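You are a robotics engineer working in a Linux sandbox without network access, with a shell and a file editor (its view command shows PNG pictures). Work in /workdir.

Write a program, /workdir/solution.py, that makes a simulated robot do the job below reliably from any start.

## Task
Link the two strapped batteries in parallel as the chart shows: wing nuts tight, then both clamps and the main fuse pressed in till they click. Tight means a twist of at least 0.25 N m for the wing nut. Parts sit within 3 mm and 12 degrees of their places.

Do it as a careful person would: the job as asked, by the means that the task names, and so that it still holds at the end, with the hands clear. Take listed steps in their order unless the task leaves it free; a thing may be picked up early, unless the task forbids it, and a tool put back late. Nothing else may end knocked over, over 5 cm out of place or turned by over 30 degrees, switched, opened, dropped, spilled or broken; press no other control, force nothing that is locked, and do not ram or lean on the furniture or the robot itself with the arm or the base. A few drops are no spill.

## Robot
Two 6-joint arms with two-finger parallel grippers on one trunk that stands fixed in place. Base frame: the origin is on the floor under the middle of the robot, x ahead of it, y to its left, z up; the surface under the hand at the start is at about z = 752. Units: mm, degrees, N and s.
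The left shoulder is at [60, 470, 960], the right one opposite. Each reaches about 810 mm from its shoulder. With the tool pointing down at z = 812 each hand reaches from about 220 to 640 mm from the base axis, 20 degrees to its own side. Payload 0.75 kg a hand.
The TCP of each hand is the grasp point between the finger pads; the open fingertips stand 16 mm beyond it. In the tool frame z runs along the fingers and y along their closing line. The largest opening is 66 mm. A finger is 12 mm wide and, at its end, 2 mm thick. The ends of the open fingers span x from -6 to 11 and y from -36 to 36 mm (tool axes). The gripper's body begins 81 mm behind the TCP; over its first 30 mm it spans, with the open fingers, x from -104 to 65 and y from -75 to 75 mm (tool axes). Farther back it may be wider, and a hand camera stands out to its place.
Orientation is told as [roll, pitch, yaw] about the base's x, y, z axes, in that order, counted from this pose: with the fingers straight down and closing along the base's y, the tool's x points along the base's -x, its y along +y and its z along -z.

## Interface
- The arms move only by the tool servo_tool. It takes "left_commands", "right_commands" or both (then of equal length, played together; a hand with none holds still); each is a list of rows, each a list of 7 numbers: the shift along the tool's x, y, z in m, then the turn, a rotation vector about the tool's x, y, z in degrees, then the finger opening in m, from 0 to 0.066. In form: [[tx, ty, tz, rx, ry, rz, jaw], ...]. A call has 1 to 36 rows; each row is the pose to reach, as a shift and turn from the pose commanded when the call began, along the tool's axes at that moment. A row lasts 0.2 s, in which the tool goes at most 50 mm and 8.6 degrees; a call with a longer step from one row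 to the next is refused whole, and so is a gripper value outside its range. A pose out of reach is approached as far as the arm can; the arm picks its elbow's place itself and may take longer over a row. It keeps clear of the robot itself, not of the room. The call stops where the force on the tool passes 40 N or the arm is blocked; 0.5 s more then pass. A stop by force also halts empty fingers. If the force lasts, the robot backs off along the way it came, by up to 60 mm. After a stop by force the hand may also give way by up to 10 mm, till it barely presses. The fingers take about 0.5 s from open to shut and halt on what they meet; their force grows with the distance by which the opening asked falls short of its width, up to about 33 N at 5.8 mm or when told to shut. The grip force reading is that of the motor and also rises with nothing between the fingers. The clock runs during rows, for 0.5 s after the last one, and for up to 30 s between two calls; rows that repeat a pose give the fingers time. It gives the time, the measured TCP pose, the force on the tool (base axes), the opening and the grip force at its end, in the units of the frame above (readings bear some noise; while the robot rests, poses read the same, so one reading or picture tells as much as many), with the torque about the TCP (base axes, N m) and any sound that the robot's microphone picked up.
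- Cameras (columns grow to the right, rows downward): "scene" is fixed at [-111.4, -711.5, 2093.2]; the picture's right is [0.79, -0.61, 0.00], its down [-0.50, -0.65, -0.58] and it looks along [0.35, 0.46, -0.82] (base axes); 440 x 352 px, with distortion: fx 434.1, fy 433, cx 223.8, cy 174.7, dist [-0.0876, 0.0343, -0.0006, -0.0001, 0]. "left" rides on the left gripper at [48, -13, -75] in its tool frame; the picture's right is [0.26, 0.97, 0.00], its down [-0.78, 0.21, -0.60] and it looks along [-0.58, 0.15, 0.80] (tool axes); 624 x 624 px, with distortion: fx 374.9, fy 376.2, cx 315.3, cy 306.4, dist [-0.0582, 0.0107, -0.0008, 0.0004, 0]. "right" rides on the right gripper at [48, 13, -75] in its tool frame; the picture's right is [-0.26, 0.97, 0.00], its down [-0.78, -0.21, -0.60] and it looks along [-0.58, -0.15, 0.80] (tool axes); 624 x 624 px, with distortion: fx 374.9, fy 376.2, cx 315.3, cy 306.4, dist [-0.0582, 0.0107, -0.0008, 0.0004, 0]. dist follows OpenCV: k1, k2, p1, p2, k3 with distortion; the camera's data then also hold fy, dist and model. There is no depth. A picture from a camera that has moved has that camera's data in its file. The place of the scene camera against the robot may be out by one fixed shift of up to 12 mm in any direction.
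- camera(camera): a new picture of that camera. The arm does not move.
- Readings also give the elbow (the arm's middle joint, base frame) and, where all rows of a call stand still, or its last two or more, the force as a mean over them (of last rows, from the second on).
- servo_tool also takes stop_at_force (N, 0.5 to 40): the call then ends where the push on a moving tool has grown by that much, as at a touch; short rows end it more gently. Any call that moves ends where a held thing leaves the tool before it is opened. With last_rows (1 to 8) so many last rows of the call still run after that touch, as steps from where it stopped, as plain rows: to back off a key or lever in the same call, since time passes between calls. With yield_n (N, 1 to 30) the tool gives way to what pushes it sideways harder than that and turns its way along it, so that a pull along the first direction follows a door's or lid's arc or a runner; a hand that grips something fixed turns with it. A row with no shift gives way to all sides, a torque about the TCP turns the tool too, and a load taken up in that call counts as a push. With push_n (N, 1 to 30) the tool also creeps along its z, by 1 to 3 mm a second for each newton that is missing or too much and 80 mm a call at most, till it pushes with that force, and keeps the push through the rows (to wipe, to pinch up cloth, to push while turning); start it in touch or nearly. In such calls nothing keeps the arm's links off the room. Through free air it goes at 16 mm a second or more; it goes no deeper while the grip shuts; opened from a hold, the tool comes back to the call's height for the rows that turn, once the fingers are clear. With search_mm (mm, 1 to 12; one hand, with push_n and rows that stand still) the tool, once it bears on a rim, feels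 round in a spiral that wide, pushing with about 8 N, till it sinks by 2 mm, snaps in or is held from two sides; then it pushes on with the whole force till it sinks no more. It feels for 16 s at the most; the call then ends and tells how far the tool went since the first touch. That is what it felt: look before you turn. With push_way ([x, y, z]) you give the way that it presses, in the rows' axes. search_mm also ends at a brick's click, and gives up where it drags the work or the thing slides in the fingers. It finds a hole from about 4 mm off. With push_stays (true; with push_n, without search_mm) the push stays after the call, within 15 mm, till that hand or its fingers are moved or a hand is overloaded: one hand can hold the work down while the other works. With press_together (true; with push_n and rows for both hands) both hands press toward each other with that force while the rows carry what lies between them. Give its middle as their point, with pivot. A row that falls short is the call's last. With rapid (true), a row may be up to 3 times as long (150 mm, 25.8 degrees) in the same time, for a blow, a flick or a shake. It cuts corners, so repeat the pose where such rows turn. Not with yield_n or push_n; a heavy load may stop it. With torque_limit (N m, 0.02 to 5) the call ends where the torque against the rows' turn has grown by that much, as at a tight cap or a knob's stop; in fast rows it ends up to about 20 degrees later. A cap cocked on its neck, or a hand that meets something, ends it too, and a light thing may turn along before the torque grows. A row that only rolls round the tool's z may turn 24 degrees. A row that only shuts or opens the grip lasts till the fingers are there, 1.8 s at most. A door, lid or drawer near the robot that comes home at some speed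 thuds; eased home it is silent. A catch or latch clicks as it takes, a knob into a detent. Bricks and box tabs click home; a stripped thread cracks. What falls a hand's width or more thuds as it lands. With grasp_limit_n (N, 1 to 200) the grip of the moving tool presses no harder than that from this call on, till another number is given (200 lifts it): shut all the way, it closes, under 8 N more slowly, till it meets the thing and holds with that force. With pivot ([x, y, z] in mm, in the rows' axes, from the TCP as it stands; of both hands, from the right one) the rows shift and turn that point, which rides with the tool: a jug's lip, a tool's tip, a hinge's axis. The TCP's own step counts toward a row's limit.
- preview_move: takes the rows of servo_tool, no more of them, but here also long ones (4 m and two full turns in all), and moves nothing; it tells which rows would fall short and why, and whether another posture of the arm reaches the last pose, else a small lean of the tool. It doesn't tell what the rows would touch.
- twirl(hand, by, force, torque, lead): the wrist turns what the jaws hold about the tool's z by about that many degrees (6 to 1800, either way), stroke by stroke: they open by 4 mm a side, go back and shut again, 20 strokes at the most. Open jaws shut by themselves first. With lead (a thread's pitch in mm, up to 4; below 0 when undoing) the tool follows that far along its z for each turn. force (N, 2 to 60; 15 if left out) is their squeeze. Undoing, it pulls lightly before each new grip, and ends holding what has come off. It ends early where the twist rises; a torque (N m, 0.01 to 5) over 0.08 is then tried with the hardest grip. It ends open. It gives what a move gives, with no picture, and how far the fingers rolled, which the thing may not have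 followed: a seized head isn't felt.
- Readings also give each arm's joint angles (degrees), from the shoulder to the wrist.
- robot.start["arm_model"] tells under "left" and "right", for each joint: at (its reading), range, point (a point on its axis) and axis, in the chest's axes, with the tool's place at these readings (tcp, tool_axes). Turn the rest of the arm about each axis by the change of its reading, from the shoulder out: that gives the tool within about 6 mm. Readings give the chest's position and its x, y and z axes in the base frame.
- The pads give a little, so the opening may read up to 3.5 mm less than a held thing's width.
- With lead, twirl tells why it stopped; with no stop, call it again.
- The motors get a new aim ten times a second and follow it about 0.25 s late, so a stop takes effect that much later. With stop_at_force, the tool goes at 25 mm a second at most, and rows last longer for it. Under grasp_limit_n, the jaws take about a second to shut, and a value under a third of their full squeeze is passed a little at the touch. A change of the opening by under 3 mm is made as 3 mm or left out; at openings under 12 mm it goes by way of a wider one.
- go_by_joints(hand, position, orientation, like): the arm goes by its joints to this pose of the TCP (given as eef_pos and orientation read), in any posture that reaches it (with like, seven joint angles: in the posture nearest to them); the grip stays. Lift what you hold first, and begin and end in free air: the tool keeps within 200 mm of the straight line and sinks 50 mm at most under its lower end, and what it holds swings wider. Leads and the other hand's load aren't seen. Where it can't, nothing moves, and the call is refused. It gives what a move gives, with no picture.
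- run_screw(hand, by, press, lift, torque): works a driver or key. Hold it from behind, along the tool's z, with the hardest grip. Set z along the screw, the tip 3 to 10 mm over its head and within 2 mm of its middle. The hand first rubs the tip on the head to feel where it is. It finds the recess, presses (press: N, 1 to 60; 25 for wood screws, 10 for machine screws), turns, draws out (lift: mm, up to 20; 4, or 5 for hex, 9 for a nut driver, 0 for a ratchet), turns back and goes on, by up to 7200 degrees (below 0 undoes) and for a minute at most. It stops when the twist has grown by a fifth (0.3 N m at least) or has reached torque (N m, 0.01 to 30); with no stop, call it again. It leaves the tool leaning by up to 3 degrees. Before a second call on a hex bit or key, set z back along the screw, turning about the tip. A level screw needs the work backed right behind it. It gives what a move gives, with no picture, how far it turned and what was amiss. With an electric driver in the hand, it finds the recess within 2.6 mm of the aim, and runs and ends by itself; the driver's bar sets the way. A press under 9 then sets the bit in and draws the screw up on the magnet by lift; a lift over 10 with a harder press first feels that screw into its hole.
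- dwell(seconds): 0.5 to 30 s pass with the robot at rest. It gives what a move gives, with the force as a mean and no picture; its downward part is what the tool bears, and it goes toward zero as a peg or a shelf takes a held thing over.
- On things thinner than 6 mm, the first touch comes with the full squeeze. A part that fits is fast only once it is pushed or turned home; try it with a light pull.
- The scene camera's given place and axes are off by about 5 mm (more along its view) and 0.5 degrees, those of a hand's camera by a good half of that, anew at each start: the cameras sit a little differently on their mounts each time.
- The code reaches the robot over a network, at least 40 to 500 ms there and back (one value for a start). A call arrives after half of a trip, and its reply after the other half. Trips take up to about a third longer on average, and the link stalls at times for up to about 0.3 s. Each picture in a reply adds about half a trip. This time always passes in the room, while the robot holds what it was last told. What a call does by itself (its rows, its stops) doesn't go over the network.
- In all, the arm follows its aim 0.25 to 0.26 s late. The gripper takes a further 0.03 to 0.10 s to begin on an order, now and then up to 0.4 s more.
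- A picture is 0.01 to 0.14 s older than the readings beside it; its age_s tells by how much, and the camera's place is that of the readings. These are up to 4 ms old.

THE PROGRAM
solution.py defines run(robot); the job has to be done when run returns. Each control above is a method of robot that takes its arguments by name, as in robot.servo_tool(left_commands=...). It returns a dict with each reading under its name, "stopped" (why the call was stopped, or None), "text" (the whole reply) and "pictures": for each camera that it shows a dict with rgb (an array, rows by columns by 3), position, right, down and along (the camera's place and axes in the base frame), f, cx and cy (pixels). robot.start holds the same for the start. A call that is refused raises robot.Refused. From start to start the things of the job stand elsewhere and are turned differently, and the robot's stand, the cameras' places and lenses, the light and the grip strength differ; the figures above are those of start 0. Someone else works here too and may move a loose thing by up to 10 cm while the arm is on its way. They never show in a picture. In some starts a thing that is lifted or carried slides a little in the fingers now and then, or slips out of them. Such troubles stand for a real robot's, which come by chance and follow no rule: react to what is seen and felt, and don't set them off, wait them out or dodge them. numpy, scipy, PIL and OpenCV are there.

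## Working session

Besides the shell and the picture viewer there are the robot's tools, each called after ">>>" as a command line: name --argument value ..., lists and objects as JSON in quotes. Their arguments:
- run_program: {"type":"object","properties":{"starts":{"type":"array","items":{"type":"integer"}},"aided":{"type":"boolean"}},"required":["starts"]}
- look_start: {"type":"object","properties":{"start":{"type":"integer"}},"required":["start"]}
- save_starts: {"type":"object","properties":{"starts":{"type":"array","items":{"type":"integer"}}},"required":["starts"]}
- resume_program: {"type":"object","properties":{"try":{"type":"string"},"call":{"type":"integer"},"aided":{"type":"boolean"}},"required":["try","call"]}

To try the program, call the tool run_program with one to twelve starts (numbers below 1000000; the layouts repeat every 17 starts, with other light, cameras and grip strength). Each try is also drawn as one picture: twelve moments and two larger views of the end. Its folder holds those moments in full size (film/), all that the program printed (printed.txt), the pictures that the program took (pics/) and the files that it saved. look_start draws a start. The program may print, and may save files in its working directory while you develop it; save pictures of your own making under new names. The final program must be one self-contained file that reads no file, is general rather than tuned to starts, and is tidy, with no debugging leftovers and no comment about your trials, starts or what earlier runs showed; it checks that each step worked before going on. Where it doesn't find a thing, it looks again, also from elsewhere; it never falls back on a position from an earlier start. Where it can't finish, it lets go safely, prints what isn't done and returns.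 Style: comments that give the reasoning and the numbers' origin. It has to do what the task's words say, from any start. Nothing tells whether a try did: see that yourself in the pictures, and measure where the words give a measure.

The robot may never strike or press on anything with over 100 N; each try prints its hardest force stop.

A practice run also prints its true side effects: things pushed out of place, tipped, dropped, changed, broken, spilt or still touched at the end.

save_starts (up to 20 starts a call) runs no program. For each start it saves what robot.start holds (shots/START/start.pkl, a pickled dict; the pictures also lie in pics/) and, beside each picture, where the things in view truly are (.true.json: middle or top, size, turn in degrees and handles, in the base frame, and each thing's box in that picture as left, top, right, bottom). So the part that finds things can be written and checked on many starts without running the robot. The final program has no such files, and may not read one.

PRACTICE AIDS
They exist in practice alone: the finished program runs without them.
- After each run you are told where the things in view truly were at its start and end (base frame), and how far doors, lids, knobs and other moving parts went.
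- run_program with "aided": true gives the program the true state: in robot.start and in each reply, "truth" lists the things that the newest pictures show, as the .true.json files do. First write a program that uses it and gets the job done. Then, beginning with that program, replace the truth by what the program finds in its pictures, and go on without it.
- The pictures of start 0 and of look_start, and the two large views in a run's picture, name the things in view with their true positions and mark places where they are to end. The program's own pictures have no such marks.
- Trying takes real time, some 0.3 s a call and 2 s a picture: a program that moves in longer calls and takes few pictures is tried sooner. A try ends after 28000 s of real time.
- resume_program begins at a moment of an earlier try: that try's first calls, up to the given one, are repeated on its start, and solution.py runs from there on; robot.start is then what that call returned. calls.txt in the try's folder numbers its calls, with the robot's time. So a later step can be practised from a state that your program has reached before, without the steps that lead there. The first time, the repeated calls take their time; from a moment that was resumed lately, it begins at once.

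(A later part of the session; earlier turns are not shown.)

```bash
cd /workdir; ls; wc -l src/*
```

```text
dev
pics
runs
shots
solution.py
src
start0
view
  156 src/p1_geom.py
  295 src/p2_vision.py
  147 src/p3_models.py
  211 src/p4_calib.py
  235 src/p5_motion.py
  299 src/p6_job.py
   97 src/p7_links.py
  198 src/p8_nuts.py
  155 src/p9_job.py
 1793 total
```

```bash
cd /workdir; cat src/p1_geom.py src/p2_vision.py
```

```text
from collections import namedtuple

import cv2
import numpy as np
from scipy.optimize import least_squares, minimize
from scipy.spatial import ConvexHull
from scipy.spatial.transform import Rotation

# ------------------------------------------------------------------ poses
# A pose is a 4 x 4 matrix (mm). A small change of one is six numbers: a shift (mm) and a turn
# about its own origin (a rotation vector in degrees), both along the outer frame's axes.

X, Y, Z = np.eye(3)
HANDS = ("left", "right")
SIDE = {"left": 1.0, "right": -1.0}
DOWN = np.diag([-1.0, 1.0, -1.0])       # the tool's axes at orientation [0, 0, 0]
inv = np.linalg.inv
norm = np.linalg.norm


def unit(v):
    return v / np.maximum(norm(v, axis=-1, keepdims=True), 1e-9)


def turn(vector):
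    return Rotation.from_rotvec(vector, degrees=True).as_matrix()


def turn_of(rotation):
    return Rotation.from_matrix(rotation).as_rotvec(degrees=True)


def pose(place=(0, 0, 0), rotation=np.eye(3)):
    result = np.eye(4)
    result[:3, :3], result[:3, 3] = rotation, place
    return result


def upright(place, yaw=0.0):
    return pose(place, turn(Z * yaw))


def at(frame, points):
    return np.asarray(points, float) @ frame[:3, :3].T + frame[:3, 3]


def shifted(frame, shift):
    return pose(frame[:3, 3] + shift, frame[:3, :3])


def nudged(frame, change):
    return pose(frame[:3, 3] + change[:3], turn(change[3:]) @ frame[:3, :3])


def change_to(start, end):
    return np.r_[end[:3, 3] - start[:3, 3], turn_of(end[:3, :3] @ start[:3, :3].T)]


def turned_about(frame, point, vector):
    rotation = turn(vector)
    return pose(point + rotation @ (frame[:3, 3] - point), rotation @ frame[:3, :3])


def heading(vector):
    return np.degrees(np.arctan2(vector[1], vector[0]))


def way(yaw):
    return turn(Z * yaw)[:, 0]


def wrap(angle, period=360.0):
    return (angle + period / 2) % period - period / 2


def angle_between(a, b):
    return np.degrees(np.arccos(np.clip(unit(a) @ unit(b), -1, 1)))


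def in_axes(covariance, rotation):
    """The covariance of a pose change, given along the rotation's axes, in the outer frame's."""
    both = np.kron(np.eye(2), rotation)
    return both @ covariance @ both.T


def carried(covariance, offset):
    """The covariance of a pose change, told about a point this far from its origin."""
    lever = np.eye(6)
    lever[:3, 3:] = np.cross(np.radians(np.eye(3)), offset).T
    return lever @ covariance @ lever.T


def spread(*sigmas):
    return np.diag(np.square(sigmas, dtype=float))


# ------------------------------------------------------------------ the arms' kinematics
# Lengths and joint ranges from robot.start["arm_model"]; the joint that never moves is left out.

UPPER_ARM, FOREARM, WRIST_TO_TCP = np.array([60.0, 0.0, 300.0]), 300.0, 199.7
FULL_REACH = norm(UPPER_ARM) + FOREARM
JOINT_LOW = np.array([-175, -104, 2, -175, -105, -175])
JOINT_HIGH = np.array([175, 70, 178, 175, 126, 175])


def shoulder(hand):
    return np.array([60.0, 470.0 * SIDE[hand], 960.0])


def _about_y(angle):
    return np.array([[np.cos(angle), 0, np.sin(angle)], [0, 1, 0], [-np.sin(angle), 0, np.cos(angle)]])


def _about_z(angle):
    return np.array([[np.cos(angle), -np.sin(angle), 0], [np.sin(angle), np.cos(angle), 0], [0, 0, 1]])


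def forward(hand, joints):
    q, sense = np.radians(joints), -SIDE[hand]
    upper = _about_z(sense * q[0]) @ _about_y(q[1])
    lower = upper @ _about_y(q[2])
    tool = lower @ _about_z(sense * q[3]) @ _about_y(q[4]) @ _about_z(sense * q[5])
    return pose(shoulder(hand) + upper @ UPPER_ARM + lower[:, 2] * FOREARM + tool[:, 2] * WRIST_TO_TCP, tool)


def stretch(hand, tool):
    """The distance from the shoulder to the wrist."""
    return norm(tool[:3, 3] - tool[:3, 2] * WRIST_TO_TCP - shoulder(hand))


def backward(hand, tool, like=None):
    """The joints for a pose, elbow up; beyond the reach, those of the stretched arm.
    The wrist bends forward, unless the joints given as like show that it has turned over."""
    wrist = tool[:3, 3] - tool[:3, 2] * WRIST_TO_TCP - shoulder(hand)
    upper, crank, sense = norm(UPPER_ARM), np.arctan2(UPPER_ARM[0], UPPER_ARM[2]), -SIDE[hand]
    bend = np.arccos(np.clip((wrist @ wrist - upper ** 2 - FOREARM ** 2) / (2 * upper * FOREARM), -1, 1))
    swing = np.arctan2(wrist[1], wrist[0])
    lean = (np.arctan2(norm(wrist[:2]), wrist[2]) - crank
            - np.arctan2(FOREARM * np.sin(bend), upper + FOREARM * np.cos(bend)))
    rest = (_about_z(swing) @ _about_y(lean + bend + crank)).T @ tool[:3, :3]
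    joints = np.degrees([sense * swing, lean, bend + crank, sense * np.arctan2(rest[1, 2], rest[0, 2]),
                         np.arccos(np.clip(rest[2, 2], -1, 1)), sense * np.arctan2(rest[2, 1], -rest[2, 0])])
    if like is not None and abs(wrap(joints[3] - like[3])) > 90:
        joints[3:] = wrap(joints[3] + 180), -joints[4], wrap(joints[5] + 180)
    return joints


def aimed(place, yaw=0.0, tilt=0.0, lean=0.0, point=(0, 0, 0)):
    """A tool pose with a point of the tool at a place. The fingers point down and close across the
    heading yaw; tilt swings them out along that heading, and lean to its left."""
    rotation = turn(Z * yaw) @ turn(X * lean) @ turn(-Y * tilt) @ DOWN
    return pose(place - rotation @ point, rotation)


def levelled(frame):
    return upright(frame[:3, 3], heading(frame[:3, 0]))


# ------------------------------------------------------------------ shapes and their edges
# Things are found by laying a wire model over a picture and pulling its edges onto the picture's.
# An edge's kind says how its inner side differs from its outer one.

ANY, LIGHT, DARK, RED, YELLOW, BLUE, UNRED, UNYELLOW, HIDDEN = range(9)
KIND_CHANNEL = np.array([0, 0, 0, 1, 2, 2, 1, 2])       # brightness, redness, yellowness
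KIND_SIGN = np.array([0, 1, -1, 1, 1, -1, -1, -1])
CHANNELS = np.array([[0.33, 0.34, 0.33], [1.0, -1.0, 0.0], [0.5, 0.5, -1.0]], np.float32)


class Shape:
    """Edge samples plus the convex solids that may hide them."""

    def __init__(self, step=2.0):
        self.step = step
        self.rows, self.cones, self.solids = [], [], []

    def _add(self, points, tangent, out, face1, face2, outline, crease):
        vectors = np.broadcast_arrays(points, tangent, out, face1, face2)
        self.rows.append(np.c_[np.hstack(vectors), np.tile([outline, crease], (len(points), 1))])

    def _fractions(self, length, step=None):
        count = max(1, int(round(length / (step or self.step))))
        return (np.arange(count)[:, None] + 0.5) / count

    def line(self, a, b, out, kind, step=None):
        """An edge that shows from every side."""
        a, b = np.asarray(a, float), np.asarray(b, float)
        self._add(a + (b - a) * self._fractions(norm(b - a), step), unit(b - a), out, 0 * Z, 0 * Z, kind, kind)
        return self

    def mark(self, corners, kind, sides=None, step=None):
        """A flat figure that faces up, its corners listed counter-clockwise."""
        corners = np.asarray(corners, float)
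        for i in sides or range(len(corners)):
            a, b = corners[i], corners[(i + 1) % len(corners)]
            self._add(a + (b - a) * self._fractions(norm(b - a), step), unit(b - a),
                      np.cross(unit(b - a), Z), Z, -Z, kind, HIDDEN)
        return self

    def rim(self, centre, face, radius, outline, crease=ANY, wall=1, step=None, arc=(0, 360)):
        """The round edge of a face: its outer edge (wall 1), a hole's (-1) or a flat mark's (0)."""
        face = unit(np.asarray(face, float))
        first = X if abs(face[0]) < 0.9 else Z
        span = np.radians(arc[1] - arc[0])
        angles = np.radians(arc[0]) + span * self._fractions(span * radius, step)
        radial = np.cos(angles) * first + np.sin(angles) * np.cross(face, first)
        self._add(centre + radius * radial, np.cross(face, radial), radial, face,
                  radial if wall > 0 else -face, outline, crease)
        return self

    def band(self, centre, axis, radius, kind):
        """A line round a level cylinder; the axis points from the line's inner side to its outer one."""
        angles = 2 * np.pi * self._fractions(2 * np.pi * radius)
        radial = np.cos(angles) * Z + np.sin(angles) * np.cross(axis, Z)
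        self._add(centre + radius * radial, np.cross(axis, radial), axis, radial, -radial, kind, HIDDEN)
        return self

    def cone(self, a, b, radius_a, radius_b, kind, solid=True, step=None):
        """The side of a cylinder or cone; its outline depends on the eye's place."""
        a, b = np.asarray(a, float), np.asarray(b, float)
        if kind != HIDDEN:
            self.cones.append((a, b, radius_a, radius_b, kind, self._fractions(norm(b - a), step)))
        if solid:
            axis = unit(b - a)
            first = X if abs(axis[0]) < 0.9 else Z
            angles = np.arange(12)[:, None] * np.pi / 6
            radial = np.cos(angles) * first + np.sin(angles) * np.cross(axis, first)
            self.block(np.r_[a + radius_a * radial, b + radius_b * radial], HIDDEN, HIDDEN)
        return self

    def block(self, corners, outline, crease=ANY, step=None, keep=None):
        """A convex solid; keep(points) picks the part of its edges that is really there."""
        corners = np.asarray(corners, float)
        hull = ConvexHull(corners)
        self.solids.append(np.unique(hull.equations.round(6), axis=0))
        if outline == HIDDEN and crease == HIDDEN:
            return self
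        edges = {}
        for i, triangle in enumerate(hull.simplices):
            for k, j in enumerate(hull.neighbors[i]):
                if j > i and hull.equations[i, :3] @ hull.equations[j, :3] < 0.95:
                    edges[tuple(sorted(np.delete(triangle, k)))] = hull.equations[[i, j], :3]
        for (i, j), faces in sorted(edges.items()):
            a, b = corners[i], corners[j]
            points = a + (b - a) * self._fractions(norm(b - a), step)
            points = points[keep(points)] if keep else points
            self._add(points, unit(b - a), faces.sum(0), *faces, outline, crease)
        return self

    def samples(self, eye):
        """Points, tangents, outward directions and kinds of the edges, seen from the eye."""
        rows = np.concatenate(self.rows) if self.rows else np.zeros((0, 17))
        to_eye = unit(eye - rows[:, :3])
        facing = [(rows[:, k:k + 3] * to_eye).sum(1) for k in (9, 12)]
        kinds = np.where(np.minimum(*facing) > 0.08, rows[:, 16], rows[:, 15])
        kinds[(np.maximum(*facing) < 0.08) & rows[:, 9:12].any(1)] = HIDDEN
        parts = [np.c_[rows[:, :9], kinds]]
        for a, b, radius_a, radius_b, kind, fractions in self.cones:
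            axis = unit(b - a)
            across = eye - a - axis * ((eye - a) @ axis)
            radius_at_eye = radius_a + (radius_b - radius_a) * ((eye - a) @ axis) / norm(b - a)
            lean = radius_at_eye / max(norm(across), 1e-6)
            for side in (1, -1):
                radial = (np.clip(lean, -1, 1) * unit(across)
                          + side * np.sqrt(max(0, 1 - lean ** 2)) * np.cross(axis, unit(across)))
                start, end = a + radius_a * radial, b + radius_b * radial
                rest = np.r_[unit(end - start), radial, kind if abs(lean) < 0.7 else HIDDEN]
                parts.append(np.c_[start + (end - start) * fractions, np.tile(rest, (len(fractions), 1))])
        rows = np.concatenate(parts)
        return rows[:, :3], rows[:, 3:6], rows[:, 6:9], rows[:, 9].astype(int)

    def hides(self, eye, points, margin=-0.25):
        """Which of the points lie behind a solid, grown by the margin."""
        hidden = np.zeros(len(points), bool)
        for planes in self.solids:
            start = planes[:, :3] @ eye + planes[:, 3] - margin
            rate = (points - eye) @ planes[:, :3].T
            with np.errstate(divide="ignore", invalid="ignore"):
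                crossing = -start / rate
            enters = np.where(rate < 0, crossing, 0).max(1)
            leaves = np.where(rate >= 0, crossing, 1).min(1)
            hidden |= np.maximum(enters, 0) < np.minimum(leaves, 1)
        return hidden


def box(xs, ys, zs):
    return np.array([(x, y, z) for x in xs for y in ys for z in zs], float)


def rectangle(x0, x1, y0, y1, z):
    return np.array([(x0, y0, z), (x1, y0, z), (x1, y1, z), (x0, y1, z)], float)


# A fitted pose; share is the part of the visible edge samples that found their edge, count their number.
Match = namedtuple("Match", "pose information share count")


class Picture:
    """One camera picture, with the search for edges in it. Points are in the camera's frame."""

    def __init__(self, data):
        self.rgb = np.ascontiguousarray(data["rgb"])
        self.focal = np.array([data["f"], data.get("fy", data["f"])])
        self.centre = np.array([data["cx"], data["cy"]])
        self.dist = np.array(data.get("dist", np.zeros(5)), float)
        self.size = np.array(self.rgb.shape[1::-1])
        self.channels = cv2.GaussianBlur(self.rgb.astype(np.float32), (0, 0), 0.7) @ CHANNELS.T
        self._slopes = {}
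        self.screens = []                # (shape, its pose in the camera's frame, margin): in the way

    def pixels(self, points):
        flat = points[..., :2] / np.maximum(points[..., 2:], 5.0)
        x, y = flat[..., 0], flat[..., 1]
        k1, k2, p1, p2 = self.dist[:4]
        r2 = np.minimum(x * x + y * y, 2.0)
        skew = np.stack([2 * p1 * x * y + p2 * (r2 + 2 * x * x), p1 * (r2 + 2 * y * y) + 2 * p2 * x * y], -1)
        return (flat * (1 + k1 * r2 + k2 * r2 ** 2)[..., None] + skew) * self.focal + self.centre

    def rays(self, pixels):
        matrix = np.array([[self.focal[0], 0, self.centre[0]], [0, self.focal[1], self.centre[1]], [0, 0, 1]])
        flat = cv2.undistortPoints(np.asarray(pixels, float).reshape(-1, 1, 2), matrix, self.dist)[:, 0]
        return np.c_[flat, np.ones(len(flat))]

    def shows(self, points, border=4):
        pixels = self.pixels(points)
        seen = (points[:, 2] > 20) & (pixels > border).all(1) & (pixels < self.size - 1 - border).all(1)
        for shape, frame, margin in self.screens:
            back = inv(frame)
            seen[seen] = ~shape.hides(back[:3, 3], at(back, points[seen]), margin)
        return seen

    def outline(self, shape, frame):
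        """The shape's visible edge samples: index, point, pixel, outward normal in the picture, kind."""
        eye = inv(frame)[:3, 3]
        points, tangents, outs, kinds = shape.samples(eye)
        index = np.flatnonzero((kinds != HIDDEN) & self.shows(at(frame, points)))
        index = index[~shape.hides(eye, points[index])]
        pixels, ahead, beside = (self.pixels(at(frame, points[index] + 0.2 * step))
                                 for step in (0, tangents[index], outs[index]))
        normals = unit(ahead - pixels)[:, ::-1] * [1, -1]
        normals *= np.where((normals * (beside - pixels)).sum(1) < 0, -1, 1)[:, None]
        return index, points[index], pixels, normals, kinds[index]

    def edges(self, pixels, normals, kinds, reach):
        """For each sample, how far along its normal the likeliest edge lies, and how clear it is (0 to 1)."""
        half = int(np.ceil(reach)) + 2
        steps = np.arange(-half, half + 1.0)
        tangents = normals[:, ::-1] * [1, -1]
        grid = pixels[:, None] + steps[:, None] * normals[:, None]
        profile = np.mean([cv2.remap(self.channels, (grid + side * tangents[:, None]).astype(np.float32), None,
                                     cv2.INTER_LINEAR, borderMode=cv2.BORDER_REPLICATE)
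                           for side in (-1.3, 0, 1.3)], 0)
        rows = np.arange(len(pixels))
        values = profile[rows, :, KIND_CHANNEL[kinds]]
        # Contrast as a share of the brightness there, so that shade and sunlight weigh alike.
        fall = (values[:, :-2] - values[:, 2:]) / (profile[:, :, 0].mean(1, keepdims=True) + 25)
        fall = np.where(KIND_SIGN[kinds, None] == 0, abs(fall), fall * KIND_SIGN[kinds, None])
        middle = fall[:, 1:-1]
        peaks = (middle >= fall[:, :-2]) & (middle > fall[:, 2:]) & (middle > 0)
        merit = peaks * np.sqrt(abs(middle)) * np.exp(-0.7 * (steps[2:-2] / reach) ** 2)
        best = merit.argmax(1)
        before, top, after = (fall[rows, best + k] for k in range(3))
        offset = steps[best + 2] + np.clip(0.5 * (after - before) / np.maximum(2 * top - before - after, 1e-6), -1, 1)
        # Grain makes steps of about 2 %; from 8 % on an edge is beyond doubt.
        return offset, np.clip((top - 0.02) / 0.06, 0, 1) * peaks[rows, best]

    def slopes(self, blur):
        """The channels' gradients at this blur, as shares of the brightness."""
        if blur not in self._slopes:
            smooth = cv2.GaussianBlur(self.channels, (0, 0), blur)
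            level = cv2.GaussianBlur(self.channels[..., :1], (0, 0), 2 * blur)[..., None] + 25
            self._slopes[blur] = np.stack([2 * blur * np.gradient(smooth, axis=k) / level for k in (1, 0)], -1)
        return self._slopes[blur]

    def merit(self, pixels, normals, kinds, blur):
        """For each try, a row of pixels, how well the blurred picture's edges agree with the samples (0 to 1)."""
        u, v = np.moveaxis(np.clip(np.rint(pixels), 0, self.size - 1).astype(int), -1, 0)
        slope = self.slopes(blur)[v, u, KIND_CHANNEL[kinds]]
        fall = -(slope * normals).sum(-1)
        fall = np.where(KIND_SIGN[kinds] == 0, abs(fall), fall * KIND_SIGN[kinds])
        askew = abs(slope[..., 0] * normals[:, 1] - slope[..., 1] * normals[:, 0])
        return np.sqrt(np.clip((fall - askew) / 0.12, 0, 1)).mean(-1)

    def _motion(self, frame, points):
        """How the points' pixels move with each of the six changes of the pose."""
        placed = at(frame, points)
        moves = [np.tile(axis, (len(points), 1)) for axis in np.eye(3)]
        moves += [np.cross(np.radians(axis), placed - frame[:3, 3]) for axis in np.eye(3)]
        return (self.pixels(placed + 0.01 * np.array(moves)) - self.pixels(placed)).transpose(1, 2, 0) / 0.01

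    def candidates(self, shape, guess, covariance, keep):
        """Likely poses near the guess, from random tries on the blurred picture, and how near they are (px)."""
        _, points, pixels, normals, kinds = self.outline(shape, guess)
        if len(points) < 8:
            return [], 0
        some = np.linspace(0, len(points) - 1, min(len(points), 90)).astype(int)
        points, pixels, normals, kinds = points[some], pixels[some], normals[some], kinds[some]
        root = np.linalg.cholesky(covariance + 1e-9 * np.eye(6))
        motion = self._motion(guess, points) @ root
        doubt = np.median(norm(np.einsum("ni,nik->nk", normals, motion), axis=1))
        if doubt < 2:
            return [guess], 2 + 1.5 * doubt
        blur = 1.5 if doubt < 12 else 2.5
        random = np.random.default_rng(0)

        def merit(tries):
            moved = pixels + (tries @ motion.reshape(-1, 6).T).reshape(len(tries), -1, 2)
            return self.merit(moved, normals, kinds, blur) - 0.003 * (tries ** 2).sum(1)

        tries = 1.2 * random.standard_normal((int(np.clip(25 * doubt ** 2, 600, 9000)), 6))
        best = tries[np.argsort(-merit(tries))[:24]]
        for scatter in (0.25, 0.15, 0.08):
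            near = best[:, None] + scatter * random.standard_normal((len(best), 50, 6))
            near[:, 0] = best
            best = near[np.arange(len(best)), merit(near.reshape(-1, 6)).reshape(len(best), -1).argmax(1)]
        chosen = []
        for one in best[np.argsort(-merit(best))]:
            if all(norm(motion @ (one - other), axis=1).mean() > 2 * blur for other in chosen):
                chosen.append(one)
        return [nudged(guess, root @ one) for one in chosen[:keep]], 2.5 * blur

    def refine(self, shape, frame, guess, covariance, reach):
        """Pulls the pose onto the edges. Gives it with its information matrix and the edges' support."""
        prior = inv(covariance + 1e-9 * np.eye(6))
        for reach in (reach, max(0.6 * reach, 2.5), 2.5, 2.0):
            _, points, pixels, normals, kinds = self.outline(shape, frame)
            if len(points) < 8:
                return Match(frame, np.zeros((6, 6)), 0.0, 0.0)
            offsets, clear = self.edges(pixels, normals, kinds, reach)
            motion = np.einsum("ni,nik->nk", normals, self._motion(frame, points))
            step = np.zeros(6)
            for softness in (1.0, 0.5, 0.3, 0.3):
                # Neighbouring samples err together: each counts for 0.7 px, and 80 of them at most.
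                weights = clear / (1 + ((offsets - motion @ step) / (softness * reach)) ** 2) ** 2
                weights *= min(1, 80 / len(points)) / 0.7 ** 2
                information = motion.T @ (motion * weights[:, None])
                step = np.linalg.solve(information + prior,
                                       motion.T @ (weights * offsets) + prior @ change_to(frame, guess))
            frame = nudged(frame, step)
        support = clear * np.exp(-((offsets - motion @ step) / 1.3) ** 2)
        return Match(frame, information, support.mean(), support.sum())

    def match(self, shape, guesses, covariance, keep=3):
        """The shape's best pose near any of the guesses."""
        best = Match(guesses[0], np.zeros((6, 6)), 0.0, 0.0)
        for guess in guesses:
            starts, reach = self.candidates(shape, guess, covariance, keep)
            for start in starts:
                found = self.refine(shape, start, guess, covariance, reach)
                if found.share * np.sqrt(found.count) > best.share * np.sqrt(best.count):
                    best = found
        return best
```

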